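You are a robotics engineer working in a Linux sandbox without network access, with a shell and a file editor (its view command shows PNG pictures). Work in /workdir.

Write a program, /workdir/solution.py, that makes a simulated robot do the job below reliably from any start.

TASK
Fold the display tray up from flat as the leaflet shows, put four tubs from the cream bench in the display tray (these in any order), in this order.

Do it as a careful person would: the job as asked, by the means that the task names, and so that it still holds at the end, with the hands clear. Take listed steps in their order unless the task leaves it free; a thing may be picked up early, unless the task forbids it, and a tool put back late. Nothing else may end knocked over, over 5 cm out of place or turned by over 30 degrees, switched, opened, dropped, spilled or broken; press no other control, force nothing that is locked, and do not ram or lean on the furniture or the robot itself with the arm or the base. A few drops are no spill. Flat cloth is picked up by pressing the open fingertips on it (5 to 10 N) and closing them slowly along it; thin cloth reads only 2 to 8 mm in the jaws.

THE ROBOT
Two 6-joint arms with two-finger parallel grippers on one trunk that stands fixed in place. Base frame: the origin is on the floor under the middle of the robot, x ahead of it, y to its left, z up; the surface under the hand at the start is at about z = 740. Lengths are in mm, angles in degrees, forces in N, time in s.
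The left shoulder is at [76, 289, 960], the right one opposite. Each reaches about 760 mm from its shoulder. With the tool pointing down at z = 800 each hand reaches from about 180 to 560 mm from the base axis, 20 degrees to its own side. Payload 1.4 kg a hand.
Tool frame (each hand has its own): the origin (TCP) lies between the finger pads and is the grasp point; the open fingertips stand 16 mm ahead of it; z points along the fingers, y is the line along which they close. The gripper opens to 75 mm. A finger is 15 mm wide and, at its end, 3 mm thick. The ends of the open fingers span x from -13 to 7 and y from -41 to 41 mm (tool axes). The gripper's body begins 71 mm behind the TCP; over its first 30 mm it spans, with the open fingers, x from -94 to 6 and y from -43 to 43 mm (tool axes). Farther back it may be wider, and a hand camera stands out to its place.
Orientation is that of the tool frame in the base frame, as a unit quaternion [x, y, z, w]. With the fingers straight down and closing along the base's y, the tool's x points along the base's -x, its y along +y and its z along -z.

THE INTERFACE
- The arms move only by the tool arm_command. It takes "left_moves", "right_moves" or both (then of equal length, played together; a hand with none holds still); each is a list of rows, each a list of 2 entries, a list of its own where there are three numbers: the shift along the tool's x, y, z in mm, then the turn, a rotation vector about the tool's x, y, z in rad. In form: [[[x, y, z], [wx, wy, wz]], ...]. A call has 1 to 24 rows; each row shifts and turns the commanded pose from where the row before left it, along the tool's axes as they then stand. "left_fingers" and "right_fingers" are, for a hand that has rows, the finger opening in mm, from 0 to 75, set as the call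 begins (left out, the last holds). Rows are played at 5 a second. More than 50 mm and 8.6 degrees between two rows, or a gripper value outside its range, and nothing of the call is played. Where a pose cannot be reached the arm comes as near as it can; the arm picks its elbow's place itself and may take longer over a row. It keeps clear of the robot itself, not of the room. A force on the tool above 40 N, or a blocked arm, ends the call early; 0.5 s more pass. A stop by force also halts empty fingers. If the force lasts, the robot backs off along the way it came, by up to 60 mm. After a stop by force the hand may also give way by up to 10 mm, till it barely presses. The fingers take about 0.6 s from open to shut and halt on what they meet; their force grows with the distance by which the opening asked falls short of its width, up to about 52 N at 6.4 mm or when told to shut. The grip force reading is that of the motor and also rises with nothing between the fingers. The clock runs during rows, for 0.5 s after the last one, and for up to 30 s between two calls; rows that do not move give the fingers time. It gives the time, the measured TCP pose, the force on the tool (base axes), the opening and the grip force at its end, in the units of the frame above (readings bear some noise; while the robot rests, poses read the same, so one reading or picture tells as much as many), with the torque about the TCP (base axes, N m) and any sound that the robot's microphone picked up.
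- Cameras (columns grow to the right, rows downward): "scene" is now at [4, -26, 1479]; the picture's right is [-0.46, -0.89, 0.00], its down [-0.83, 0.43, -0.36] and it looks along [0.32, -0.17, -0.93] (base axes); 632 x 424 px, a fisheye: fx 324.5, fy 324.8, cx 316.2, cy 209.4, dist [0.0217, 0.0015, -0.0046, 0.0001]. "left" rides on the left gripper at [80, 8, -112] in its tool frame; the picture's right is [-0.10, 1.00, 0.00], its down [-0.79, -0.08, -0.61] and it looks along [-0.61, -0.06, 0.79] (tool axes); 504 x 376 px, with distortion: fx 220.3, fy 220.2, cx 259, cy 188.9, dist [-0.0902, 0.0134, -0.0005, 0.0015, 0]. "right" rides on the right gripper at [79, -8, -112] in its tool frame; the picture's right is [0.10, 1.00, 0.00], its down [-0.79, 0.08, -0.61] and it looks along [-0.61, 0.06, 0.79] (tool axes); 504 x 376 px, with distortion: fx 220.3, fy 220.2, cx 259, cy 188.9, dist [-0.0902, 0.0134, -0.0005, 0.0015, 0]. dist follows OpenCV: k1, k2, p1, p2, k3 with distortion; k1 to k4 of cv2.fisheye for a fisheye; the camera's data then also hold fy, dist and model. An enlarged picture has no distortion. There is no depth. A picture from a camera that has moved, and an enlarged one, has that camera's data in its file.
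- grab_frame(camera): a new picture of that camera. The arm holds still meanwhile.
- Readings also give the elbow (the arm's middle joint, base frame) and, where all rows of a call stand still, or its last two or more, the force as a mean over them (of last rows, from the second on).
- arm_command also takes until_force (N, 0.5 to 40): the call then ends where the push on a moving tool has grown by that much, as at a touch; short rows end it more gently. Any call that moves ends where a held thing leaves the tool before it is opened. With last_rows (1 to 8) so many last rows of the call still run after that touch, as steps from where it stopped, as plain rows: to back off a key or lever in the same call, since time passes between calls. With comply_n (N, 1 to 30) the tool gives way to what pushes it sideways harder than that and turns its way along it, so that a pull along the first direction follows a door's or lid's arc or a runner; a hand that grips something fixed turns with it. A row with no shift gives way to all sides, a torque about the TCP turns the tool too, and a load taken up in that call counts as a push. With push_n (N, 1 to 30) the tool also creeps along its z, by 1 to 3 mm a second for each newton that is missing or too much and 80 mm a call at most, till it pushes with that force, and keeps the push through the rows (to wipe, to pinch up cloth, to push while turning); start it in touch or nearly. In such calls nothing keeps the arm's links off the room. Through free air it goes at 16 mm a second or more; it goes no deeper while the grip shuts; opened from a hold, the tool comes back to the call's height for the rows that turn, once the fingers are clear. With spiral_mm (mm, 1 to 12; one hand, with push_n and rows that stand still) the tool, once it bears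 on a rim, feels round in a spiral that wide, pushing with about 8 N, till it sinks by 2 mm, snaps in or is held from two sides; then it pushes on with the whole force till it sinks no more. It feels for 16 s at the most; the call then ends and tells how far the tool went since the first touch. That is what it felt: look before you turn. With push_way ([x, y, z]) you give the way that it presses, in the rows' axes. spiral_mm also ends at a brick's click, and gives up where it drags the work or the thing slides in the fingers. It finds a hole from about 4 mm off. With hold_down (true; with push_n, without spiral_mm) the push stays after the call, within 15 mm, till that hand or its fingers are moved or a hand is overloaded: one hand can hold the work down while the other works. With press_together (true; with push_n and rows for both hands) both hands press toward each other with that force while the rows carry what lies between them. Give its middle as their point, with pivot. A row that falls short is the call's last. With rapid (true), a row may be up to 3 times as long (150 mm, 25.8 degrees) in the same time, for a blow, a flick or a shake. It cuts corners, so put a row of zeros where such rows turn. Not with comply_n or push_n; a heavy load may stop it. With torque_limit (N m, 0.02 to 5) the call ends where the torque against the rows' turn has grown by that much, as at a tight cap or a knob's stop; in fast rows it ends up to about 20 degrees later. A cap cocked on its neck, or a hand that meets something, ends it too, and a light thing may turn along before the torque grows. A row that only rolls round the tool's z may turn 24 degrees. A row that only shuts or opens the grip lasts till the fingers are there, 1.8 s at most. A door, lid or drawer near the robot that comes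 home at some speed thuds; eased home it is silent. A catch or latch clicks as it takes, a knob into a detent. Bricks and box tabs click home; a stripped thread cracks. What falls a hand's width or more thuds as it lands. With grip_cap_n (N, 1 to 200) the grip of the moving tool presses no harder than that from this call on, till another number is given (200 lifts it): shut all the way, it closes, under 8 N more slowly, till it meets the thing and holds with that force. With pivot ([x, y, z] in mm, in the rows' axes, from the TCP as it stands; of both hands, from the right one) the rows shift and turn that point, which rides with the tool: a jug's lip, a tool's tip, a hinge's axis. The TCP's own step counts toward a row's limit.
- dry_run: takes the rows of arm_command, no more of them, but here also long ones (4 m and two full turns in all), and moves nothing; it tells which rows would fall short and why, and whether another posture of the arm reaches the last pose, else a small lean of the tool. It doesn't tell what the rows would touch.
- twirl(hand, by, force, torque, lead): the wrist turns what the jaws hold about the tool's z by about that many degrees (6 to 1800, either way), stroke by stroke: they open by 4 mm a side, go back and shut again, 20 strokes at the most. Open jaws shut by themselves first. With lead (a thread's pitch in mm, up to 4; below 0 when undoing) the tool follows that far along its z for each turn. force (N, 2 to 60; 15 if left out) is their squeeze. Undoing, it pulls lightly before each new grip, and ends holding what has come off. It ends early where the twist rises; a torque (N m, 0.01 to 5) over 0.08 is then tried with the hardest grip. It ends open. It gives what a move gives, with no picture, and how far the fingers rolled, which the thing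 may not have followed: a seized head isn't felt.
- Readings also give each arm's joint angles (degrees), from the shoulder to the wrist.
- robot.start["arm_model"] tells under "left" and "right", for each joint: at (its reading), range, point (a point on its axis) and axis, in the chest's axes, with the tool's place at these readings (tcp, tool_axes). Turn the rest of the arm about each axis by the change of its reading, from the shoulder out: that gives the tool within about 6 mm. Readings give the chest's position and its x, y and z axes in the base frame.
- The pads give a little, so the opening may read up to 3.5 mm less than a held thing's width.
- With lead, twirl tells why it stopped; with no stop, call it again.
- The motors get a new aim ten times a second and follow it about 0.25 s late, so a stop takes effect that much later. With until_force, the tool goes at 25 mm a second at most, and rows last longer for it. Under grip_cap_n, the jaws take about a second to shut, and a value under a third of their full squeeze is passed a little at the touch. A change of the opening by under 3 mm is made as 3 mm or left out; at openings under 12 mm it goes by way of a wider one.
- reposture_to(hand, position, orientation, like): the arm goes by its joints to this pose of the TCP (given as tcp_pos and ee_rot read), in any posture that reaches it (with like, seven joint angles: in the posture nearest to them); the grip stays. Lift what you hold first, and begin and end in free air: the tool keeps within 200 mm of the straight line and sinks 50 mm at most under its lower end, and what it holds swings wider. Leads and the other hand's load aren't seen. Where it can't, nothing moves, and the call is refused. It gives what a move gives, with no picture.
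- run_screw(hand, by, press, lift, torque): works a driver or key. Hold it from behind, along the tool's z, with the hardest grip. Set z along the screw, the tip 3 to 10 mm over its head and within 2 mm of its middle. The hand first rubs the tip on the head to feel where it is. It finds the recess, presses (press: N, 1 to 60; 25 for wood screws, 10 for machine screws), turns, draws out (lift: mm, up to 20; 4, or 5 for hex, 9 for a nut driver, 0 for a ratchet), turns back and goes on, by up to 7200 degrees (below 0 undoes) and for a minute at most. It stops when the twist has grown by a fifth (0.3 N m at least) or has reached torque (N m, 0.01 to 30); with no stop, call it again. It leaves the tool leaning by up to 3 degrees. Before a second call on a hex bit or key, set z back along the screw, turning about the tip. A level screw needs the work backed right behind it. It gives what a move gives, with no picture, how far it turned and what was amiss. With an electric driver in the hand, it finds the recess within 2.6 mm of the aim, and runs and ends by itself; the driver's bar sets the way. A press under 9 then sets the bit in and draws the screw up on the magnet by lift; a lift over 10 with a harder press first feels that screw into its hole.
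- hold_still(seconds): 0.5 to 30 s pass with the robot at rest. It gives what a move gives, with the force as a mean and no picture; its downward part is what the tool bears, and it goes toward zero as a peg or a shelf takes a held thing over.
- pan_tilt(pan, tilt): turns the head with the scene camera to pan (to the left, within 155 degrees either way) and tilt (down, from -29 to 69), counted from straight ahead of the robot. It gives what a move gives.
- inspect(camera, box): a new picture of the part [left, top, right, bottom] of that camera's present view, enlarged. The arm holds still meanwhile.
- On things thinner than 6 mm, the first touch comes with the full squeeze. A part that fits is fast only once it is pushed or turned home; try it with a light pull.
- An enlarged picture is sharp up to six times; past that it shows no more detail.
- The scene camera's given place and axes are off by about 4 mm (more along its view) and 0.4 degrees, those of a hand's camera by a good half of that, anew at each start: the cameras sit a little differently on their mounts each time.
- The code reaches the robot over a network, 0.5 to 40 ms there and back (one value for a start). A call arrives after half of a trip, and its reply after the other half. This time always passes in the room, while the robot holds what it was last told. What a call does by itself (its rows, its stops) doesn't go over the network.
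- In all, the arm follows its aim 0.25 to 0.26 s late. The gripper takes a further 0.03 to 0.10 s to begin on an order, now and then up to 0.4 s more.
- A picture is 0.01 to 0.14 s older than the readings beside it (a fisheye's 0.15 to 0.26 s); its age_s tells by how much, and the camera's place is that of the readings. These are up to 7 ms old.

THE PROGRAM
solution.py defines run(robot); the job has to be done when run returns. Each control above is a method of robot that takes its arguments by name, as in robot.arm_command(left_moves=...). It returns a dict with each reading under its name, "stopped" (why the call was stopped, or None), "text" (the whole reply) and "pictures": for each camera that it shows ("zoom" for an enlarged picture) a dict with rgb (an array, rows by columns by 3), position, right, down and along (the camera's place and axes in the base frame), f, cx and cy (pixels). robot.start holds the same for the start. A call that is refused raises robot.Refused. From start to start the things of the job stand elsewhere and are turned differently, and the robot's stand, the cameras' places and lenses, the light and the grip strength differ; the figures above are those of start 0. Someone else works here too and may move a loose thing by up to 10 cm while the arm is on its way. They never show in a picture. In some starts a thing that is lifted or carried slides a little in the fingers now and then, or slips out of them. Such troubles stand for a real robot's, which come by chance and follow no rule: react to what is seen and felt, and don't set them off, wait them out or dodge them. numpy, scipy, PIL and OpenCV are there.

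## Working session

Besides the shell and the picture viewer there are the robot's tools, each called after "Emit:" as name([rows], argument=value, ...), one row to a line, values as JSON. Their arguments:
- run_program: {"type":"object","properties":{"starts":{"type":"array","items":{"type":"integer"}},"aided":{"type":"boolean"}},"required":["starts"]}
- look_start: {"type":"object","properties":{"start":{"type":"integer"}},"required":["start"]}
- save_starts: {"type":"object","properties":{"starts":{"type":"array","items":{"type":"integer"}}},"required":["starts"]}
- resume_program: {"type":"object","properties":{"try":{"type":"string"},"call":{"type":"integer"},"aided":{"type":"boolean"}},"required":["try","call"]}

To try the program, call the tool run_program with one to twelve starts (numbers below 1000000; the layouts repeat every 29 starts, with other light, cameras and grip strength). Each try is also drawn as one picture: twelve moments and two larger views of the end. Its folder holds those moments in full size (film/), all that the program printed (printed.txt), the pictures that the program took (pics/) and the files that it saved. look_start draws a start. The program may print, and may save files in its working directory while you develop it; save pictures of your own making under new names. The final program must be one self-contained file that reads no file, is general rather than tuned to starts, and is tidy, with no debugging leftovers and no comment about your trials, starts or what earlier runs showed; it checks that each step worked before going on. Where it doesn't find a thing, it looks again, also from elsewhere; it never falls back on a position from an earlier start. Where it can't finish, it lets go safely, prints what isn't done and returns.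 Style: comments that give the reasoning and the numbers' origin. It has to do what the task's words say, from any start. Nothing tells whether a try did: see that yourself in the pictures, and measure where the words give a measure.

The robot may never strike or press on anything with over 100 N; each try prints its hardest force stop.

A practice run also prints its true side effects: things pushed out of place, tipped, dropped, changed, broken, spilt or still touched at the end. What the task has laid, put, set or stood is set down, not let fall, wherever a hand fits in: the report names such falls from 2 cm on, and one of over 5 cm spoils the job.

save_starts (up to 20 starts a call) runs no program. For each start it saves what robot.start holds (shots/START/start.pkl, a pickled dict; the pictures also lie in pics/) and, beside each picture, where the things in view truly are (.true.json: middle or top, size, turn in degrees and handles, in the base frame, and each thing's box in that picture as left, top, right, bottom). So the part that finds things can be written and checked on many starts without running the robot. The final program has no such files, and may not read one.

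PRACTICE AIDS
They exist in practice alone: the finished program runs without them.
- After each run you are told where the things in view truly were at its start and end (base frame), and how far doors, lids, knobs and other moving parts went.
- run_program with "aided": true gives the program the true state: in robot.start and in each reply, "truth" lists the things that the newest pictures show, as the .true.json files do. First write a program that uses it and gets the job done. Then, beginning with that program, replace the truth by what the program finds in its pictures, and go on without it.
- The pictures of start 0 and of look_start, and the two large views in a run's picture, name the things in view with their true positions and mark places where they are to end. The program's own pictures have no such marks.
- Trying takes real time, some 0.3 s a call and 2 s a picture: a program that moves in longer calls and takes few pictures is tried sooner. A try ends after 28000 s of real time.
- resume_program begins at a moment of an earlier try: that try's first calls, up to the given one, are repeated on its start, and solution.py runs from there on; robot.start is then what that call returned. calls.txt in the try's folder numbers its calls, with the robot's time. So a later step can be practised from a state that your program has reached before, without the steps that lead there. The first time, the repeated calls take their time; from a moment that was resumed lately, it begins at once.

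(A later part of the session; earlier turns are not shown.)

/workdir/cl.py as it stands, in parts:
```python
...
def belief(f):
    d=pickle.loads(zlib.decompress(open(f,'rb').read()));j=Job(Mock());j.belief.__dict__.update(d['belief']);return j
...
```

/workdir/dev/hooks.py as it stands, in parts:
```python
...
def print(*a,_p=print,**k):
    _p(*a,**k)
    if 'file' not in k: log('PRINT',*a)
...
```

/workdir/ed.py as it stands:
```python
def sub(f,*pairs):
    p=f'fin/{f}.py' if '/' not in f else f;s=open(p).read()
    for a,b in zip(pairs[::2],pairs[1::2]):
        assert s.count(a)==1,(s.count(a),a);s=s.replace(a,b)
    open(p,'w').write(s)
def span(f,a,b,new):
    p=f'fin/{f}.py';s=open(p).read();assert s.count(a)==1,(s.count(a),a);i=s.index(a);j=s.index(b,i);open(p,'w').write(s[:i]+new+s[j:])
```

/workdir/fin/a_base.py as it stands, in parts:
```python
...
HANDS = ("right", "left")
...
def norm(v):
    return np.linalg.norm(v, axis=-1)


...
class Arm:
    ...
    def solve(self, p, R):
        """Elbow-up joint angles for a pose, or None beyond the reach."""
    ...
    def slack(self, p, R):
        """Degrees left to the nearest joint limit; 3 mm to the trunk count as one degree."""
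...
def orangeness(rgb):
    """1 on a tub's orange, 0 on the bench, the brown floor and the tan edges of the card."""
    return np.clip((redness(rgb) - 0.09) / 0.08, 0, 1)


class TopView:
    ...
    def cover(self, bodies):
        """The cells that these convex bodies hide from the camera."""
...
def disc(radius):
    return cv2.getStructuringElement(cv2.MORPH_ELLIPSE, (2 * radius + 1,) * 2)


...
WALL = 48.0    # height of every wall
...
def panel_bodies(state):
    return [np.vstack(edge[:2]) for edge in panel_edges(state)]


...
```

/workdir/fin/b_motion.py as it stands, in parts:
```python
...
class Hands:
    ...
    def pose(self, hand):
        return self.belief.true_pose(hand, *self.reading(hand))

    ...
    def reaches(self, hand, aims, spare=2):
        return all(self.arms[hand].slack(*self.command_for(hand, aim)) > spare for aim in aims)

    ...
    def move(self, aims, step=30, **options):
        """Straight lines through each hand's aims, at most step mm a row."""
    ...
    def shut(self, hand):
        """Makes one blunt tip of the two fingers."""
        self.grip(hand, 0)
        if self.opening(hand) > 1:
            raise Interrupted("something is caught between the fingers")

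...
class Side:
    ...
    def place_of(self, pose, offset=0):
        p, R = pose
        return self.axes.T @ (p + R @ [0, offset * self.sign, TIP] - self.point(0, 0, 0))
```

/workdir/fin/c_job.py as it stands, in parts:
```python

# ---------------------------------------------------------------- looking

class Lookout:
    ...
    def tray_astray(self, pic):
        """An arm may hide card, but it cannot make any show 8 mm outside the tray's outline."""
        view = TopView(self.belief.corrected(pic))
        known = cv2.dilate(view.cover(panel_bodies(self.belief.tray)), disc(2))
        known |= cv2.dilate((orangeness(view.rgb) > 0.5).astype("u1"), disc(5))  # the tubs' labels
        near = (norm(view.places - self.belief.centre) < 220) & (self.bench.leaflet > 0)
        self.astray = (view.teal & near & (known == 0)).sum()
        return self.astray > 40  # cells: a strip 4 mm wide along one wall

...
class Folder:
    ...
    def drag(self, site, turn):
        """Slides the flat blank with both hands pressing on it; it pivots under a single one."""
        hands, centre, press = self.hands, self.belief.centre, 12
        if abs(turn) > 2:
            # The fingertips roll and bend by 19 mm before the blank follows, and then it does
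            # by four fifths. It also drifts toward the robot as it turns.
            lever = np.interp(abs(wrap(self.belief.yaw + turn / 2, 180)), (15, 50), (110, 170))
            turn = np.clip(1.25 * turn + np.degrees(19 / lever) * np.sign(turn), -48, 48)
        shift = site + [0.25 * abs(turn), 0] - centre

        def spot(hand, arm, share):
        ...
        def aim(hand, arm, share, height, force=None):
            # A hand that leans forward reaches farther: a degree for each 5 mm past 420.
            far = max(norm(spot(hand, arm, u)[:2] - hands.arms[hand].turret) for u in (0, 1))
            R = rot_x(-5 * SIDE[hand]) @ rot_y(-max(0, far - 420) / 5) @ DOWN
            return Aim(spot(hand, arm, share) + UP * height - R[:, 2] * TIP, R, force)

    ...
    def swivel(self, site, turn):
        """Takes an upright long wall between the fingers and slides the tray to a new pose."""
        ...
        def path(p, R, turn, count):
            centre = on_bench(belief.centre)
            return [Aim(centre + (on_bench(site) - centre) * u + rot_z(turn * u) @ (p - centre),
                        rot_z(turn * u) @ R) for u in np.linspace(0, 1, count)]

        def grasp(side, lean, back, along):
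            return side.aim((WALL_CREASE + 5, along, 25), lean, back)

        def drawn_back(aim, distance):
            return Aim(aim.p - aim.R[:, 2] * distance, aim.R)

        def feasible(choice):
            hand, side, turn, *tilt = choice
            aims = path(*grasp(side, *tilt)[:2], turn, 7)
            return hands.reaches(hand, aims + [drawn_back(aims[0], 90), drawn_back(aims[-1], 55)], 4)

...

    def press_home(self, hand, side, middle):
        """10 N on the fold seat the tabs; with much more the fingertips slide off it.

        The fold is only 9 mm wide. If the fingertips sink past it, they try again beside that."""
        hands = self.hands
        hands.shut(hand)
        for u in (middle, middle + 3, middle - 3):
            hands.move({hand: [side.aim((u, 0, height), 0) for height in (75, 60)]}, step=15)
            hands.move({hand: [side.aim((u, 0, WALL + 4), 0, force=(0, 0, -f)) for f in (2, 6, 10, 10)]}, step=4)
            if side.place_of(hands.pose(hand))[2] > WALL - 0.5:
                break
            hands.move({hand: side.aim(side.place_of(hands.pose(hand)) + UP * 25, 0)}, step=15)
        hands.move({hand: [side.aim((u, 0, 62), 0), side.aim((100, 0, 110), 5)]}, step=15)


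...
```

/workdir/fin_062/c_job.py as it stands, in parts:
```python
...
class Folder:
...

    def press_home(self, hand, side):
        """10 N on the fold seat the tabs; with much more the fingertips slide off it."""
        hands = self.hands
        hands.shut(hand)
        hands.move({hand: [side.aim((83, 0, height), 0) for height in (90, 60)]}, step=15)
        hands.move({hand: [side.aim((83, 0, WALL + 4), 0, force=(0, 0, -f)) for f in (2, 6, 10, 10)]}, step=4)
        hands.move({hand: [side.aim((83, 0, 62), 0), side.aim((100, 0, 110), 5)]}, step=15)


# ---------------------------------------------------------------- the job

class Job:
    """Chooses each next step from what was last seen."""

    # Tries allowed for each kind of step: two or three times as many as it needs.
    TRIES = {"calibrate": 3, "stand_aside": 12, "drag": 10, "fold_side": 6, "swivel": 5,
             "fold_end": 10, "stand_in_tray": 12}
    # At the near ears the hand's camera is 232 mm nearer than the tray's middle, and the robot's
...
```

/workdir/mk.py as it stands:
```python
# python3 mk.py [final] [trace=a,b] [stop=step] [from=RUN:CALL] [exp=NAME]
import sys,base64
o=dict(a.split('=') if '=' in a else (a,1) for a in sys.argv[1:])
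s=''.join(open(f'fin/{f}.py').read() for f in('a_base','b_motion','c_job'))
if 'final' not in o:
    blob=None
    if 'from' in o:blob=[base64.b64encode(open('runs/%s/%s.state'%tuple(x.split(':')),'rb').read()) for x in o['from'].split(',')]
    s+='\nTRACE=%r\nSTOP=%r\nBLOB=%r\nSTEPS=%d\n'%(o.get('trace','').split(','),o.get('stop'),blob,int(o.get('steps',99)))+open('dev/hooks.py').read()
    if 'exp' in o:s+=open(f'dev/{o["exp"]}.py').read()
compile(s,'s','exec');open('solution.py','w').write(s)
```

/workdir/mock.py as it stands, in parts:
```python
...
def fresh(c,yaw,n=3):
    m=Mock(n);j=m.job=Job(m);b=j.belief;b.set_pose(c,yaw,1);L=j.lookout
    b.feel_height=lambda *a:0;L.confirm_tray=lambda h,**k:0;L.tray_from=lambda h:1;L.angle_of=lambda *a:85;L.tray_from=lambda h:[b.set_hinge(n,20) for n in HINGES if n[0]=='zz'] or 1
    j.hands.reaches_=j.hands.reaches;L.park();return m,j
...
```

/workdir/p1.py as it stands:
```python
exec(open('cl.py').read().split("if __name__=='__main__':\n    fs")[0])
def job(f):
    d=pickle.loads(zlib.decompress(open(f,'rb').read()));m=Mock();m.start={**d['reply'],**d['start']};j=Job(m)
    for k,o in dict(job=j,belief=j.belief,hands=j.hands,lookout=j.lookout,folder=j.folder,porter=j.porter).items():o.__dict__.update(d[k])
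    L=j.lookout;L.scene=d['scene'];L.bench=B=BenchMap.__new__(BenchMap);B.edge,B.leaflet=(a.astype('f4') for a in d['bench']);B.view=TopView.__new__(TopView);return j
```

Emit:
resume_program(try="062_start15", call=328, aided=true)

```text
start 15: the program ran to its end; ended at 528 s after 32 calls; force stops 0; side effects: tub tray is still touched; picture: runs/068_start15/film.png
truly, at the start (base frame, mm): display tray middle [403.0, -2.0, 741.0], turned 68.0 degrees; tub middle [292.0, 317.0, 780.0], turned -66.0 degrees; display tray inside top [399.0, 0.0, 743.0], turned 68.0 degrees; tub middle [468.0, -287.0, 780.0], turned -93.0 degrees; tub middle [276.0, -301.0, 780.0], turned -72.0 degrees; tub middle [265.0, 232.0, 780.0], turned -94.0 degrees; display tray right back ear middle [352.0, 150.0, 741.0], turned to 0.0 degrees (shut 90.0, open 0.0); display tray back wall middle [305.0, 39.0, 741.0], turned to 0.0 degrees (shut 90.0, open 0.0); display tray right outer wall middle [445.0, 102.0, 741.0], turned to 0.0 degrees (shut 90.0, open 0.0); display tray left inner wall middle [339.0, -156.0, 741.0], turned to 0.0 degrees (shut 90.0, open 0.0); display tray right wall top middle [456.0, 128.0, 741.0], turned to 0.0 degrees (shut 90.0, open 0.0); display tray left wall top middle [349.0, -131.0, 741.0], turned to 0.0 degrees (shut 90.0, open 0.0); display tray right inner wall middle [466.0, 153.0, 741.0], turned to 0.0 degrees (shut 90.0, open 0.0); display tray left outer wall middle [360.0, -106.0, 741.0], turned to 0.0 degrees (shut 90.0, open 0.0); display tray left back ear middle [260.0, -74.0, 741.0], turned to 0.0 degrees (shut 90.0, open 0.0); display tray left front ear middle [453.0, -154.0, 741.0], turned to 0.0 degrees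 (shut 90.0, open 0.0)
truly, at the end (base frame, mm): display tray middle [437.0, 81.0, 741.0], turned -89.0 degrees; tub middle [308.0, 431.0, 780.0], turned -18.0 degrees; display tray inside top [441.0, 81.0, 743.0], turned -89.0 degrees; tub middle [409.0, 443.0, 780.0], turned -48.0 degrees; tub middle [276.0, -301.0, 780.0], turned -72.0 degrees; display tray right inner wall middle [438.0, 0.0, 766.0], turned to 88.3 degrees (shut 90.0, open 0.0); display tray right outer wall middle [438.0, -7.0, 766.0], turned to 89.4 degrees (shut 90.0, open 0.0); display tray right wall top middle [438.0, -4.0, 789.0], turned to 90.9 degrees (shut 90.0, open 0.0); display tray left wall top middle [436.0, 166.0, 790.0], turned to 89.9 degrees (shut 90.0, open 0.0); display tray right front ear middle [393.0, -5.0, 765.0], turned to 89.7 degrees (shut 90.0, open 0.0); display tray front wall middle [355.0, 80.0, 766.0], turned to 89.4 degrees (shut 90.0, open 0.0); display tray back wall middle [518.0, 82.0, 766.0], turned to 89.4 degrees (shut 90.0, open 0.0); display tray left outer wall middle [436.0, 170.0, 766.0], turned to 89.4 degrees (shut 90.0, open 0.0); display tray left inner wall middle [436.0, 162.0, 766.0], turned to 89.3 degrees (shut 90.0, open 0.0); display tray left front ear middle [390.0, 166.0, 765.0], turned to 89.7 degrees (shut 90.0, open 0.0); leaflet middle [739.0, -40.0, 873.0], turned -109.0 degrees
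truly, parts that move: display tray right back ear turns from 90 (shut) to 0 (open) degrees: 0 at the start, -78.8 to 165.5 on the way, 89.7 at the end; display tray back wall turns from 90 (shut) to 0 (open) degrees: 0 at the start, -0.1 to 161.2 on the way, 89.4 at the end; display tray right outer wall turns from 90 (shut) to 0 (open) degrees: 0 at the start, 0 to 91.8 on the way, 89.4 at the end; display tray left inner wall turns from 90 (shut) to 0 (open) degrees: 0 at the start, 0 to 110.1 on the way, 89.3 at the end; display tray right wall top turns from 90 (shut) to 0 (open) degrees: 0 at the start, -0.7 to 99.2 on the way, 90.9 at the end; display tray left wall top turns from 90 (shut) to 0 (open) degrees: 0 at the start, 0 to 99.9 on the way, 89.9 at the end; display tray right inner wall turns from 90 (shut) to 0 (open) degrees: 0 at the start, -0.8 to 110.6 on the way, 88.3 at the end; display tray left outer wall turns from 90 (shut) to 0 (open) degrees: 0 at the start, 0 to 90.5 on the way, 89.4 at the end
```

```bash
cd /workdir; cat runs/068_start15/log.txt | cut -c1-200
```

```text
 329   499 pin         r [12.6 -3.6 94. ] L [24 10] e [ 2.6 -3.5 -1.1] F [ 4 -4  1] w 0.0 40.8
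   see right True q 0.78 m 1 [431.6  77.4] -89.5 [87 83 87 87 82 88 88 90 90 91 90 90] | T (436,80,741|-89) bw=89 fw=89 liw=98 low=90 lwt=81 rbe=90 rfe=90 riw=88 row=89 rwt=91
 332   501 pin         r [ 9.9 -2.4 12.6] L [25 10] e [-0.  -2.3  0.6] F [ 2 -3  1] w 0.0 40.9
 333   504 pin         r [14.5 -9.1 -2.9] L [24  8] e [-28.8  10.9  27.3] F [ 4 -1 27] w 0.0 41.0
 334   507 pin         l [151.5   0.2 109. ] L [ 5 10] e [ 1.6  0.4 -1. ] F [ 0 -3  1] w 59.9 0.1
   see left True q 0.43 m 10 [440.   79.1] -89.9 [87 83 87 87 82 88 88 90 90 91 90 90] | T (437,81,741|-89) bw=89 fw=89 liw=98 low=90 lwt=81 rbe=90 rfe=90 riw=88 row=89 rwt=91
 337   508 T           l [148.1  -7.2 108.9] L [ 5 10] e [ 0.1  3.1 -1.1] F [ 1 -3  0] w 59.9 0.1
   SNAP 0 p (437,81,741|-89) bw=89 fw=89 liw=98 low=90 lwt=81 rbe=90 rfe=90 riw=88 row=89 rwt=91
   hand (437,81,741|-89) bw=89 fw=89 liw=98 low=90 lwt=81 rbe=90 rfe=90 riw=88 row=89 rwt=91
 340   509 press_home  l [147.7  -5.4 108.5] L [ 5 11] e [-0.3  4.8 -1.5] F [ 0 -5  0] w 0.0 40.6
 341   511 press_home  l [88.6 -2.3 60.1] L [ 0 10] e [ 0.5 -2.2  0.2] F [1 0 1] w 0.0 40.4
 342   513 press_home  l [88.3 -2.3 52. ] L [ 0 10] e [-2.2  2.9  7.1] F [-1  1 21] w 0.0 40.8
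 343   514 press_home  l [ 99.2   1.5 109.2] L [ 5 10] e [-0.8  1.5 -0.8] F [ 0  0 -2] w 0.0 40.6
 344   515 T           l [ 99.3  -0.1 109.3] L [ 5 10] e [-0.7 -0.  -0.7] F [ 1  0 -2] w 0.0 40.8
   SNAP 1 p (437,81,741|-89) bw=89 fw=89 liw=95 low=89 lwt=84 rbe=90 rfe=90 riw=88 row=89 rwt=91
   hand (437,81,741|-89) bw=89 fw=89 liw=95 low=89 lwt=84 rbe=90 rfe=90 riw=88 row=89 rwt=91
 347   516 press_home  l [ 99.3  -0.  109.4] L [ 5 10] e [-0.7  0.1 -0.6] F [ 0  0 -2] w 0.0 40.5
 348   517 press_home  l [86.  -3.  58.2] L [ 0 10] e [-0.1 -2.9 -1.8] F [ 1 -1  2] w 0.0 40.7
 349   519 press_home  l [85.7 -1.5 51.6] L [ 0 10] e [-2.8  3.7  6.7] F [ 0 -2 21] w 0.0 40.6
 350   521 press_home  l [ 98.8   2.7 108. ] L [ 5 10] e [-1.2  2.7 -2. ] F [ 0  1 -3] w 0.0 40.7
 351   522 T           l [ 98.7   0.7 108.6] L [ 5 10] e [-1.3  0.8 -1.4] F [-1  0 -2] w 0.0 40.7
   SNAP 2 p (437,81,741|-89) bw=89 fw=89 liw=90 low=89 lwt=89 rbe=90 rfe=90 riw=88 row=89 rwt=91
   hand (437,81,741|-89) bw=89 fw=89 liw=90 low=89 lwt=89 rbe=90 rfe=90 riw=88 row=89 rwt=91
 354   522 press_home  l [ 98.6   0.7 108.7] L [ 5 10] e [-1.4  0.8 -1.3] F [ 0  1 -2] w 0.0 40.8
 355   524 press_home  l [85.5 -0.5 59.5] L [ 0 10] e [ 1.4 -0.4 -0.5] F [ 0 -1  2] w 0.0 40.6
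 356   525 press_home  l [84.  -1.6 51.7] L [ 0 10] e [-2.6  3.6  6.8] F [ 2 -2 19] w 0.0 41.1
 357   527 press_home  l [ 98.7   1.2 110.6] L [ 5 11] e [-1.3  1.2  0.5] F [ 0  1 -2] w 0.0 40.8
 358   528 T           l [ 98.4  -0.9 110.9] L [ 5 10] e [-1.6 -0.8  0.9] F [ 0  0 -3] w 0.0 41.2
   SNAP 3 p (437,81,741|-89) bw=89 fw=89 liw=89 low=89 lwt=90 rbe=90 rfe=90 riw=88 row=89 rwt=91
   hand (437,81,741|-89) bw=89 fw=89 liw=89 low=89 lwt=90 rbe=90 rfe=90 riw=88 row=89 rwt=91
END t 528 real 50
```

```bash
cd /workdir; python3 - <<'E'
from ed import *
span('c_job','    def press_home(self','# ------------------------------------------------','''    def press_home(self, hand, side):
        """10 N on the fold's inner half seat the tabs; with much more the fingertips slide off.

        The fold is only 9 mm wide, so they step inward across it till they sink past it."""
        hands = self.hands
        hands.shut(hand)
        hands.move({hand: side.aim((87, 0, 80), 0)})
        for u in (87, 84.5, 82):
            hands.move({hand: side.aim((u, 0, 59), 0)}, step=12)
            hands.move({hand: [side.aim((u, 0, WALL + 4), 0, force=(0, 0, -f)) for f in (2, 6, 10, 10)]}, step=4)
            if u < 87 and side.place_of(hands.pose(hand))[2] < WALL - 1:
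                break
            hands.move({hand: side.aim((u, 0, 59), 0)}, step=12)
        hands.move({hand: [side.aim((u, 0, 62), 0), side.aim((100, 0, 110), 5)]}, step=15)


''')
sub('c_job','''            aims = path(*grasp(side, *tilt)[:2], turn, 7)
            return hands.reaches(hand, aims + [drawn_back(aims[0], 90), drawn_back(aims[-1], 55)], 4)''','''            aims = path(*grasp(side, *tilt)[:2], turn, 16)
            return hands.reaches(hand, aims + [drawn_back(aims[0], 90), drawn_back(aims[-1], 55)], 4)''')
E
cat > t1.py <<'E'
from mock import *
for dy in(-8,8):
    m,j=fresh((450,0),dy);j.folder.folded={('wall',1),('wall',-1)}
    old=m.arm_command
    def ac(**k):
        r=old(**k)
        for h in HANDS:
            if h+'_moves' in k:
                a=j.hands.arms[h];print(h,len(k[h+'_moves']),np.degrees(a.solve(*m.c[h])),'%.1f'%a.slack(*m.c[h]),{k:round(v,1) for k,v in m.worst.items() if k[0]=='swivel'})
        return r
    m.arm_command=ac
    j.folder.swivel(np.array([450,0]),90)
E
python3 t1.py; grep -B8 -A3 '!! swivel' runs/062_start17/log.txt | cut -c1-250; grep -h -B3 -A3 '!! drag' runs/062*/log.txt runs/057*/log.txt| cut -c1-200
```

```text
right 13 [ 37.5  11.3 122.3  23.  102.9  45.4] 38.3 {}
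right 7 [ 34.3  28.7 119.9   7.  100.4  41.1] 50.5 {}
right 1 [ 34.3  28.7 119.9   7.  100.4  41.1] 50.5 {}
   see scene True q 0.89 m 5 [488.8  30.2] -2.7 [89 83 89 88 79 92  0  0  0  0  0  0] | T (494,27,741|-3) rfe=83
   found [ 614.7 -327.6] [359.1 380.9] [ 637.  -207.5] [253.  231.7] filled 0 | T  (364,377,780) (620,-334,780) (644,-214,780) (258,227,780)
STEP 195 t 300 real 617 swivel [470.  25.] -87.26319093658884 site [470.  25.]
 196   303 swivel      r [  91.8 -105.3   97.1] L [ 1 34] e [ 2.7 -3.4 -1.5] F [ 2 -2  1] w 44.6 0.1
   see right True q 0.62 m 4 [492.1  30.8] -2.0 [89 83 89 88 79 91  0  0  0  0  0  0] | T (494,27,741|-3) bw=88 fw=87 lbe=86 lfe=86 rbe=83 rfe=83
 199   306 swivel      r [ 88.5 -50.7  25. ] L [ 2 35] e [ 2.1 -0.6 -0. ] F [ 3 -3  2] w 44.6 0.0
 200   310 swivel      r [ 85.6 -48.1  25.3] L [ 2 35] e [-0.7  1.9  0.3] F [ 0 -2  2] w 2.5 21.2
 201   315 swivel      r [46.3 77.7 31.1] L [36 -1] e [-4.1 11.3  4.3] F [ 2 -3  2] w 2.5 21.0
!! swivel a pose is out of reach ["right hand out of reach, approached as far as the arm can: row 1 (row 1: the arm can't take that pose from this posture; short by 0.0 mm and 3.0 degrees)"]
 202   317 swivel      r [49.1 83.1 33.2] L [36 -1] e [0. 0. 0.] F [ 1 -3  2] w 44.3 0.1
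   SNAP 0 !!swivel (489,18,742|-89) bw=87 fw=87 lbe=85 lfe=86 rbe=82 rfe=83
PRINT swivel was interrupted: a pose is out of reach
  66    86 drag        l [165.  -61.7  11.2] L [ 4 14] e [-0.9 -1.6 -0.9] F [-1  0  2] w 0.0 45.4
  67    88 drag        r [166.1  57.6   3. ] L [ 5 10] e [-7.3  6.8 11. ] F [-1  1 22] w 0.0 45.4
  67    88 drag        l [167.3 -67.9   1.4] L [ 4 14] e [-3.7  5.7  4.9] F [ 1 -1 22] w 0.0 45.0
!! drag stopped in row 8 (left hand): the force on the tool passed its limit at 40 N (the readings are from after the stop); the commanded pose is now the measured one []
  68    90 drag        r [194.1  -1.6   5.1] L [ 6 11] e [0. 0. 0.] F [ 2 -5  7] w 0.0 46.1
  68    90 drag        l [157.7 -24.3   4.8] L [ 4 10] e [0. 0. 0.] F [0 4 6] w 0.3 0.8
   SNAP 0 !!drag (445,24,742|71) 
--
  79   101 drag        l [140.8  99.7  11.8] L [ 7 27] e [ 0.7 -2.1 -0.3] F [0 0 2] w 0.0 46.2
  80   102 drag        r [ 140.6 -105.8    2.3] L [3 9] e [-2.3  3.9  5.3] F [ 1  1 19] w 0.0 40.6
  80   102 drag        l [139.9  98.    2.2] L [ 7 28] e [-11.8  16.8  20.3] F [ 2 -5 23] w 0.0 46.3
!! drag stopped in row 9 (left hand): the force on the tool passed its limit at 40 N (the readings are from after the stop); the commanded pose is now the measured one []
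  81   105 drag        r [136.3 -72.7   5.5] L [5 6] e [0. 0. 0.] F [0 4 5] w 0.0 40.9
  81   105 drag        l [196.3  20.2   4.4] L [ 9 30] e [0. 0. 0.] F [ 2 -4  5] w 0.0 0.1
   SNAP 0 !!drag (486,-35,742|-66) 
--
  92   122 drag        l [ 67.5 100.6  16.7] L [14 12] e [ 2.3 -9.   4.8] F [ 6 -6 12] w 0.0 38.4
  93   124 drag        r [  64.7 -114.3    2.5] L [-6 17] e [-1.8 11.4 11.9] F [-1 -1 21] w 0.0 38.7
  93   124 drag        l [71.1 96.9  7.6] L [13 11] e [-6.4 -1.4 18.8] F [ 2 -2 30] w 0.0 38.4
!! drag stopped in row 9 (right hand): the force on the tool passed its limit at 40 N (the readings are from after the stop); the commanded pose is now the measured one []
  94   126 drag        r [ 124.2 -107.7    6. ] L [-5 18] e [0. 0. 0.] F [0 5 5] w 0.4 1.1
  94   126 drag        l [70.3 52.6 16.8] L [17 17] e [0. 0. 0.] F [ 5 -5  8] w 0.0 38.6
   SNAP 0 !!drag (511,69,741|-39) 
--
  79   102 drag        l [112.4 102.9  11.7] L [9 8] e [ 2.2 -2.9  0. ] F [ 0 -1  0] w 0.0 40.6
  80   104 drag        r [ 109.8 -111.7    2.9] L [-2 14] e [-1.   5.9  6.1] F [-1  0 25] w 0.0 40.7
  80   104 drag        l [111.7 104.6   4.2] L [9 8] e [-6.4  2.3 11.3] F [ 0 -1 24] w 0.0 40.3
!! drag stopped in row 9 (right hand): the force on the tool passed its limit at 40 N (the readings are from after the stop); the commanded pose is now the measured one []
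  81   106 drag        r [114.4 -77.7   5.3] L [0 9] e [0. 0. 0.] F [1 4 6] w 0.0 0.0
  81   106 drag        l [155.9  66.3   5.6] L [11  9] e [0. 0. 0.] F [ 4 -3  6] w 0.0 40.8
   SNAP 0 !!drag (437,-26,741|-49) Traceback (most recent call last):
  File "/workdir/t1.py", line 12, in <module>
    j.folder.swivel(np.array([450,0]),90)
    ~~~~~~~~~~~~~~~^^^^^^^^^^^^^^^^^^^^^^
  File "<string>", line 1348, in swivel
mock.Interrupted: the fingers missed the wall
```

```bash
cd /workdir; for d in runs/062*; do awk '/^STEP/{n=0; s=$7; if(s=="drag")printf "\n%s %s: ", substr(FILENAME,10,7),$(NF-4)} s=="drag" && $3=="drag"{n++; if(n>=5&&n<=8){match($0,/F \[[^]]*\]/); f=substr($0,RSTART+2,RLENGTH-2); match($0,/\] L/); z=substr($0,RSTART-4,4); printf "%s z%s %s ",$4,z,f}}' $d/log.txt; done | sed 's/  */ /g' | cut -c1-150
```

```text
start10 0.]: r z 5.2 [ 1 0 26] l z 1.7 [ 1 -3 21] r z 3.8 [ 5 5 12] l z 3.8 [ 2 -9 21] 
start10 0.]: r z 3.7 [ 3 -1 23] l z 2.6 [ 0 -2 20] r z 3.2 [-1 9 15] l z 3.6 [ -2 -11 20] 
start10 0.]: r z 3.3 [ 1 -2 21] l z 2.6 [ 0 2 21] r z 2.2 [ 7 9 14] l z 3.8 [ 8 -10 16] 
start13 0.]: r z 3. [-1 1 22] l z 1.4 [ 1 -1 22] r z 5.1 [ 2 -5 7] l z 4.8 [0 4 6] 
start13 0.]: r z 3. [ 2 1 22] l z 2.7 [ 0 -1 19] r z 2.2 [ 1 7 15] l z 3.9 [ 3 -10 18] 
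start13 0.]: r z 3.1 [-1 -3 20] l z 3.1 [ 2 -1 22] r z 3.1 [ 8 4 15] l z 3.6 [11 -6 21] 
start13 0.]: r z 2.8 [ 1 0 17] l z 3.3 [-1 1 21] r z 2.2 [ 4 8 16] l z 4. [ 4 -10 14] 
start14 0.]: r z 2.1 [ 0 1 24] l z 4.4 [ 0 -1 24] r z 4.4 [ 2 -10 20] l z 1.8 [ 5 7 13] 
start14 0.]: r z 3.5 [-1 -4 25] l z 2.9 [ 2 -2 20] r z 3.8 [ -2 -13 28] l z 3.5 [-1 9 16] 
start14 0.]: r z 3.1 [ 0 1 22] l z 3. [ 0 0 20] r z 4.3 [ 7 -11 18] l z 2.2 [ 6 8 13] 
start15 75.]: r z 4. [-1 4 20] l z 3.2 [ 1 -3 28] r z 4. [ 5 5 14] l z 7.1 [ -4 -10 20] 
start15 75.]: r z 4.7 [ 0 -2 25] l z 3.9 [-1 1 22] r z 4.2 [ 6 6 14] l z 7. [ 7 -9 17] 
start16 55.]: r z 3.8 [ 4 -2 24] l z 4.2 [-1 -2 23] r z 0.4 [-2 5 12] l z 3.9 [ 0 -12 19] 
start16 55.]: r z 2.4 [ 0 1 20] l z 3.1 [ 0 1 19] r z 2.2 [ 4 7 13] l z 3.9 [ 4 -10 14] 
start17 25.]: r z 2.6 [-1 -1 21] l z 3.9 [ 0 -1 22] r z 3.9 [-3 -6 17] l z 4.9 [-1 7 12] 
start17 25.]: r z 2.3 [ 3 -4 21] l z 2.8 [ 0 0 23] r z 3.2 [ 6 -10 20] l z 3.3 [ 7 8 13] 
start18 0.]: r z 4.4 [ 3 -5 22] l z 1.2 [ 1 0 19] r z 0. [1 5 8] l z 3.6 [ 6 -11 24] 
start18 0.]: r z 3.2 [ 0 -1 21] l z 3.3 [ 1 0 20] r z 2.8 [ 8 3 11] l z 3.8 [11 -5 19] 
start18 0.]: r z 2.7 [ 0 -4 20] l z 3. [-1 2 22] r z 2. [ 4 8 13] l z 4.3 [ 6 -10 15] 
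start19 0.]: r z 1.5 [-1 -2 26] l z 2.7 [-1 2 21] r z 1.7 [ 5 6 13] l z 3.6 [10 -3 18] 
start19 0.]: r z 2.3 [ 1 -1 21] l z 2.8 [-1 2 22] r z 2. [ 3 9 21] l z 2.5 [ 0 8 15] 
start20 0.]: r z 2.7 [-1 -2 18] l z 5.2 [ 0 0 24] r z 5.5 [ -3 -12 19] l z 3.4 [ 1 9 18] 
start20 0.]: r z 2.8 [ 0 -1 20] l z 4.7 [ 0 1 24] r z 5.5 [10 -9 18] l z 2.2 [ 7 6 14] 
start20 0.]: r z 4. [ 0 0 20] l z 3.2 [ 1 0 19] r z 5.2 [ 4 -11 14] l z 1.7 [ 5 10 19] 
start21 0.]: r z 2.3 [ 1 1 19] l z 2.2 [ 2 -5 23] r z 5.5 [0 4 5] l z 4.4 [ 2 -4 5] 
start21 0.]: r z 2.9 [ 0 -1 26] l z 2.4 [ 2 -3 22] r z 4.6 [ 5 -10 26] l z 1.5 [ 2 7 16] 
start21 0.]: r z 3.6 [ 1 -1 22] l z 2.4 [ 0 0 22] r z 4.9 [ 9 -9 16] l z 2.1 [ 7 6 14] 
start21 0.]: r z 3.7 [ 1 -2 22] l z 2.5 [-1 0 19] r z 4.5 [ 3 -11 15] l z 2.1 [ 3 10 15] 
start3/ 0.]: r z 3. [ 0 1 21] l z 4.5 [ 1 0 21] r z 5. [ 9 -7 18] l z 1.8 [-1 6 13] 
start8/ 75.]: r z 5.4 [ 1 0 21] l z 1.8 [ 2 -1 26] r z 3.9 [ 9 2 18] l z 5.2 [-3 -9 21] 
start8/ 75.]: r z 5.4 [ 0 -2 26] l z 2.7 [-1 1 24] r z 5. [ 7 4 14] l z 6.4 [10 -6 16] 
start8/ 75.]: r z 4.8 [ 1 -2 23] l z 2.8 [-1 3 22] r z 3.2 [ 3 7 14] l z 6.4 [ 5 -10 15] 
```

```bash
cd /workdir; cat astray.py; python3 - <<'E'
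from ed import *
sub('c_job','hands, centre, press = self.hands, self.belief.centre, 12','hands, centre, press = self.hands, self.belief.centre, 10',
'known = cv2.dilate(view.cover(panel_bodies(self.belief.tray)), disc(2))','known = cv2.dilate(view.cover(panel_bodies(self.belief.tray)), disc(1))',
'''(orangeness(view.rgb) > 0.5).astype("u1"), disc(5))''','''(orangeness(view.rgb) > 0.5).astype("u1"), disc(3))''')
E
python3 astray.py; grep -h "   tubs" runs/05*/log.txt runs/06*/log.txt | python3 -c "
import sys,re,numpy as np
n=0
for l in sys.stdin:
    a=re.findall(r'\[([^\]]*)\]',l.split('|')[0]);P=[np.array(x.split(),float) for x in a];n+=1
    if len(P)<2 or min(np.linalg.norm(p-P[0]) for p in P[1:])>12:print(l[:200].strip())
print(n)"
```

```text
exec(open('p1.py').read())
import os
for d in sorted(glob.glob('runs/062*')):
    st=sorted(glob.glob(d+'/*.state'),key=lambda f:int(os.path.basename(f)[:-6]));j=job(st[-1]);b=j.belief;o=[];L=j.lookout
    pic=loadpic(sorted(glob.glob(d+'/pics/*scene.json'))[-1][:-5]);c,y=b.centre,b.yaw
    for dx,dy in((0,0),(8,0),(14,0),(22,0),(-14,0),(-22,0),(0,14),(0,22)):
        b.set_pose(c+[dx,dy],y,6);L.tray_astray(pic);o.append(int(L.astray))
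    b.set_pose(c,y,6);b.search_tray(TopView(b.corrected(pic)));print(d,o,b.centre-c,round(wrap(b.yaw-y,180)))
runs/062_start10 [0, 0, 1, 28, 0, 19, 13, 75] [0. 0.] 0
runs/062_start13 [0, 0, 0, 15, 4, 18, 16, 120] [0. 0.] 0
runs/062_start14 [0, 0, 0, 5, 0, 2, 18, 98] [0. 0.] 0
runs/062_start15 [0, 0, 0, 6, 0, 11, 0, 89] [0. 0.] 0
runs/062_start16 [0, 0, 2, 25, 3, 18, 42, 136] [0. 0.] 0
runs/062_start17 [0, 0, 0, 13, 7, 24, 31, 127] [0. 0.] 0
runs/062_start18 [0, 0, 0, 5, 0, 5, 27, 119] [0. 0.] 0
runs/062_start19 [0, 0, 0, 9, 0, 2, 28, 101] [0. 0.] 0
runs/062_start20 [0, 0, 1, 22, 1, 13, 18, 106] [0. 0.] 0
runs/062_start21 [0, 0, 1, 17, 0, 9, 33, 130] [0. 0.] 0
runs/062_start3 [0, 0, 0, 11, 0, 9, 20, 97] [0. 0.] 0
runs/062_start8 [0, 0, 0, 5, 0, 6, 0, 76] [0. 0.] 0
tubs left [297.2  44.5] -> [337.9  -8.4] | T  (621,-335,780) (365,386,780) (641,-213,780) (341,-11,780)
tubs right [ 396.2 -381.8] -> [ 511.5 -388.1] [ 372.2 -451.4] | T  (538,133,780) (652,157,780) (528,-379,780) (384,-445,780)
tubs left [374.3 199.9] -> [424.7 277.6] | T  (425,281,780) (463,236,780) (455,-337,780) (354,-423,780)
tubs right [ 491.7 -353.5] -> [ 475.4 -270.7] | T  (401,-357,780) (482,-267,780) (365,363,780) (461,346,780)
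tubs right [ 501.6 -271.9] -> | T  (495,258,780) (561,-348,780) (329,260,780) (326,-283,780)
tubs left [380.8 360.7] -> [433.2 393.7] | T  (482,-45,783) (434,392,780) (417,31,783) (477,29,783)
192
```

```bash
cd /workdir; python3 - <<'E'
from ed import *
sub('c_job','return self.astray > 40  # cells: a strip 4 mm wide along one wall','return self.astray > 20  # cells: a strip 4 mm wide along half a wall',
'cannot make any show 8 mm outside','cannot make any show outside')
E
python3 mk.py
```

```text
(no output)
```

Emit:
run_program(starts=[1016,2034,3022,4038,5028,6015,7011,8027,9015,10031,11018,12034], aided=true)

```text
start 1016: the program ran to its end; ended at 585 s after 401 calls; force stops 2, the hardest at 47 N; side effects: none; picture: runs/069_start1016/film.png
truly, at the start (base frame, mm): display tray middle [510.0, -41.0, 741.0], turned 78.0 degrees; tub middle [366.0, -252.0, 780.0], turned -104.0 degrees; display tray inside top [506.0, -40.0, 743.0], turned 78.0 degrees; tub middle [367.0, 217.0, 780.0], turned -61.0 degrees; tub middle [390.0, -377.0, 780.0], turned -113.0 degrees; tub middle [543.0, 278.0, 780.0], turned -114.0 degrees; display tray left back ear middle [383.0, -138.0, 741.0], turned to 0.0 degrees (shut 90.0, open 0.0); display tray left wall top middle [482.0, -178.0, 741.0], turned to 0.0 degrees (shut 90.0, open 0.0); display tray left inner wall middle [476.0, -204.0, 741.0], turned to 0.0 degrees (shut 90.0, open 0.0); display tray left outer wall middle [487.0, -151.0, 741.0], turned to 0.0 degrees (shut 90.0, open 0.0); display tray right back ear middle [433.0, 99.0, 741.0], turned to 0.0 degrees (shut 90.0, open 0.0); display tray back wall middle [407.0, -19.0, 741.0], turned to 0.0 degrees (shut 90.0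, open 0.0); display tray left front ear middle [588.0, -181.0, 741.0], turned to 0.0 degrees (shut 90.0, open 0.0); display tray right outer wall middle [533.0, 69.0, 741.0], turned to 0.0 degrees (shut 90.0, open 0.0); display tray right wall top middle [539.0, 96.0, 741.0], turned to 0.0 degrees (shut 90.0, open 0.0); display tray right inner wall middle [544.0, 123.0, 741.0], turned to 0.0 degrees (shut 90.0, open 0.0)
truly, at the end (base frame, mm): display tray middle [450.0, 0.0, 741.0], turned 91.0 degrees; tub middle [481.0, 40.0, 783.0], turned -122.0 degrees; display tray inside top [446.0, 0.0, 743.0], turned 91.0 degrees; tub middle [486.0, -38.0, 783.0], turned -82.0 degrees; tub middle [412.0, 35.0, 783.0], turned -37.0 degrees; tub middle [416.0, -36.0, 783.0], turned -123.0 degrees; display tray left back ear middle [406.0, -86.0, 765.0], turned to 89.7 degrees (shut 90.0, open 0.0); display tray left wall top middle [451.0, -85.0, 789.0], turned to 91.0 degrees (shut 90.0, open 0.0); display tray right back ear middle [403.0, 84.0, 765.0], turned to 89.7 degrees (shut 90.0, open 0.0); display tray left outer wall middle [451.0, -89.0, 766.0], turned to 89.4 degrees (shut 90.0, open 0.0)
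truly, parts that move: display tray left back ear turns from 90 (shut) to 0 (open) degrees: 0 at the start, -78.5 to 159.7 on the way, 89.7 at the end; display tray left wall top turns from 90 (shut) to 0 (open) degrees: 0 at the start, 0 to 99.2 on the way, 91 at the end; display tray left inner wall turns from 90 (shut) to 0 (open) degrees: 0 at the start, -1.3 to 110.5 on the way, 88.2 at the end; display tray left outer wall turns from 90 (shut) to 0 (open) degrees: 0 at the start, 0 to 92.4 on the way, 89.4 at the end; display tray right back ear turns from 90 (shut) to 0 (open) degrees: 0 at the start, -78.1 to 164.1 on the way, 89.7 at the end; display tray back wall turns from 90 (shut) to 0 (open) degrees: 0 at the start, -0.1 to 161.1 on the way, 89.4 at the end; display tray left front ear turns from 90 (shut) to 0 (open) degrees: 0 at the start, -77.1 to 161.5 on the way, 89.6 at the end; display tray right outer wall turns from 90 (shut) to 0 (open) degrees: 0 at the start, 0 to 90.6 on the way, 89.4 at the end
stand_aside was interrupted: stopped in row 5 (left hand): the force on the tool passed its limit at 47 N (the readings are from after the stop); the commanded pose is now the measured one
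drag was interrupted: stopped in row 9 (right hand): the force on the tool passed its limit at 40 N (the readings are from after the stop); the commanded pose is now the measured one
Done: the tray is folded and locked, and the four tubs stand in it.

start 2034: the program ran to its end; ended at 583 s after 396 calls; force stops 0; side effects: none; picture: runs/069_start2034/film.png
truly, at the start (base frame, mm): display tray middle [524.0, -1.0, 741.0], turned 63.0 degrees; tub middle [351.0, -205.0, 780.0], turned -122.0 degrees; display tray inside top [520.0, 1.0, 743.0], turned 63.0 degrees; tub middle [575.0, -259.0, 780.0], turned -98.0 degrees; tub middle [582.0, 268.0, 780.0], turned -64.0 degrees; tub middle [389.0, 256.0, 780.0], turned -117.0 degrees; display tray back wall middle [430.0, 48.0, 741.0], turned to 0.0 degrees (shut 90.0, open 0.0); display tray left back ear middle [375.0, -61.0, 741.0], turned to 0.0 degrees (shut 90.0, open 0.0); display tray right back ear middle [487.0, 155.0, 741.0], turned to 0.0 degrees (shut 90.0, open 0.0); display tray left inner wall middle [447.0, -149.0, 741.0], turned to 0.0 degrees (shut 90.0, open 0.0); display tray left wall top middle [460.0, -125.0, 741.0], turned to 0.0 degrees (shut 90.0, open 0.0); display tray left outer wall middle [472.0, -101.0, 741.0], turned to 0.0 degrees (shut 90.0, open 0.0); display tray right outer wall middle [575.0, 99.0, 741.0], turned to 0.0 degrees (shut 90.0, open 0.0); display tray right wall top middle [588.0, 124.0, 741.0], turned to 0.0 degrees (shut 90.0, open 0.0); display tray right inner wall middle [600.0, 148.0, 741.0], turned to 0.0 degrees (shut 90.0, open 0.0); display tray left front ear middle [561.0, -156.0, 741.0], turned to 0.0 degrees (shut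 90.0, open 0.0)
truly, at the end (base frame, mm): display tray middle [449.0, -15.0, 741.0], turned 90.0 degrees; tub middle [482.0, -56.0, 783.0], turned -71.0 degrees; display tray inside top [445.0, -15.0, 743.0], turned 90.0 degrees; tub middle [410.0, -47.0, 783.0], turned -135.0 degrees; tub middle [414.0, 22.0, 783.0], turned -70.0 degrees; tub middle [484.0, 16.0, 783.0], turned -92.0 degrees; display tray left back ear middle [404.0, -100.0, 765.0], turned to 89.7 degrees (shut 90.0, open 0.0); display tray right back ear middle [404.0, 70.0, 765.0], turned to 89.7 degrees (shut 90.0, open 0.0); display tray left wall top middle [449.0, -100.0, 790.0], turned to 88.3 degrees (shut 90.0, open 0.0); display tray right wall top middle [449.0, 70.0, 789.0], turned to 91.4 degrees (shut 90.0, open 0.0)
truly, parts that move: display tray back wall turns from 90 (shut) to 0 (open) degrees: 0 at the start, -0.1 to 161 on the way, 89.4 at the end; display tray left back ear turns from 90 (shut) to 0 (open) degrees: 0 at the start, -78.2 to 160.7 on the way, 89.7 at the end; display tray right back ear turns from 90 (shut) to 0 (open) degrees: 0 at the start, -76.8 to 165.9 on the way, 89.7 at the end; display tray left inner wall turns from 90 (shut) to 0 (open) degrees: 0 at the start, 0 to 110.3 on the way, 90.9 at the end; display tray left wall top turns from 90 (shut) to 0 (open) degrees: 0 at the start, 0 to 99.4 on the way, 88.3 at the end; display tray left outer wall turns from 90 (shut) to 0 (open) degrees: 0 at the start, -0.1 to 92.4 on the way, 89.4 at the end; display tray right outer wall turns from 90 (shut) to 0 (open) degrees: 0 at the start, 0 to 90.5 on the way, 89.4 at the end; display tray right wall top turns from 90 (shut) to 0 (open) degrees: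 0 at the start, -1.6 to 99.8 on the way, 91.4 at the end
Done: the tray is folded and locked, and the four tubs stand in it.

start 3022: the program ran to its end; ended at 593 s after 398 calls; force stops 1, the hardest at 40 N; side effects: none; picture: runs/069_start3022/film.png
truly, at the start (base frame, mm): display tray middle [471.0, 30.0, 741.0], turned 46.0 degrees; tub middle [341.0, 298.0, 780.0], turned -59.0 degrees; display tray inside top [468.0, 32.0, 743.0], turned 46.0 degrees; tub middle [386.0, 432.0, 780.0], turned -119.0 degrees; tub middle [509.0, -194.0, 780.0], turned -106.0 degrees; tub middle [378.0, -226.0, 780.0], turned -89.0 degrees; display tray left inner wall middle [355.0, -90.0, 741.0], turned to 0.0 degrees (shut 90.0, open 0.0); display tray left wall top middle [374.0, -71.0, 741.0], turned to 0.0 degrees (shut 90.0, open 0.0); display tray left outer wall middle [393.0, -51.0, 741.0], turned to 0.0 degrees (shut 90.0, open 0.0); display tray left back ear middle [312.0, 15.0, 741.0], turned to 0.0 degrees (shut 90.0, open 0.0); display tray left front ear middle [461.0, -130.0, 741.0], turned to 0.0 degrees (shut 90.0, open 0.0); display tray back wall middle [395.0, 103.0, 741.0], turned to 0.0 degrees (shut 90.0, open 0.0); display tray front wall middle [547.0, -44.0, 741.0], turned to 0.0 degrees (shut 90.0, open 0.0); display tray right back ear middle [481.0, 190.0, 741.0], turned to 0.0 degrees (shut 90.0, open 0.0); display tray right outer wall middle [550.0, 110.0, 741.0], turned to 0.0 degrees (shut 90.0, open 0.0); display tray right wall top middle [569.0, 130.0, 741.0], turned to 0.0 degrees (shut 90.0, open 0.0)
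truly, at the end (base frame, mm): display tray middle [451.0, -7.0, 741.0], turned 90.0 degrees; tub middle [485.0, 28.0, 783.0], turned -51.0 degrees; display tray inside top [447.0, -7.0, 743.0], turned 90.0 degrees; tub middle [480.0, -45.0, 783.0], turned -87.0 degrees; tub middle [414.0, 29.0, 783.0], turned -53.0 degrees; tub middle [415.0, -41.0, 783.0], turned -167.0 degrees; display tray left back ear middle [407.0, -93.0, 765.0], turned to 89.7 degrees (shut 90.0, open 0.0); display tray left wall top middle [452.0, -93.0, 789.0], turned to 92.3 degrees (shut 90.0, open 0.0); display tray right back ear middle [406.0, 77.0, 765.0], turned to 89.7 degrees (shut 90.0, open 0.0); display tray right wall top middle [451.0, 78.0, 789.0], turned to 93.9 degrees (shut 90.0, open 0.0); display tray left outer wall middle [452.0, -96.0, 766.0], turned to 89.4 degrees (shut 90.0, open 0.0)
truly, parts that move: display tray left inner wall turns from 90 (shut) to 0 (open) degrees: 0 at the start, 0 to 110.7 on the way, 86.9 at the end; display tray left wall top turns from 90 (shut) to 0 (open) degrees: 0 at the start, 0 to 99.4 on the way, 92.3 at the end; display tray left outer wall turns from 90 (shut) to 0 (open) degrees: 0 at the start, 0 to 92.4 on the way, 89.4 at the end; display tray left back ear turns from 90 (shut) to 0 (open) degrees: 0 at the start, -78.5 to 160.3 on the way, 89.7 at the end; display tray left front ear turns from 90 (shut) to 0 (open) degrees: 0 at the start, -78.3 to 160.7 on the way, 89.6 at the end; display tray back wall turns from 90 (shut) to 0 (open) degrees: 0 at the start, -0.1 to 161.1 on the way, 89.4 at the end; display tray front wall turns from 90 (shut) to 0 (open) degrees: 0 at the start, -0.1 to 161 on the way, 89.4 at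 the end; display tray right back ear turns from 90 (shut) to 0 (open) degrees: 0 at the start, -76.9 to 164.9 on the way, 89.7 at the end
fold_side was interrupted: stopped in row 16 (left hand): the force on the tool passed its limit at 40 N (the readings are from after the stop); the commanded pose is now the measured one
Done: the tray is folded and locked, and the four tubs stand in it.

start 4038: the program ran to its end; ended at 600 s after 400 calls; force stops 0; side effects: none; picture: runs/069_start4038/film.png
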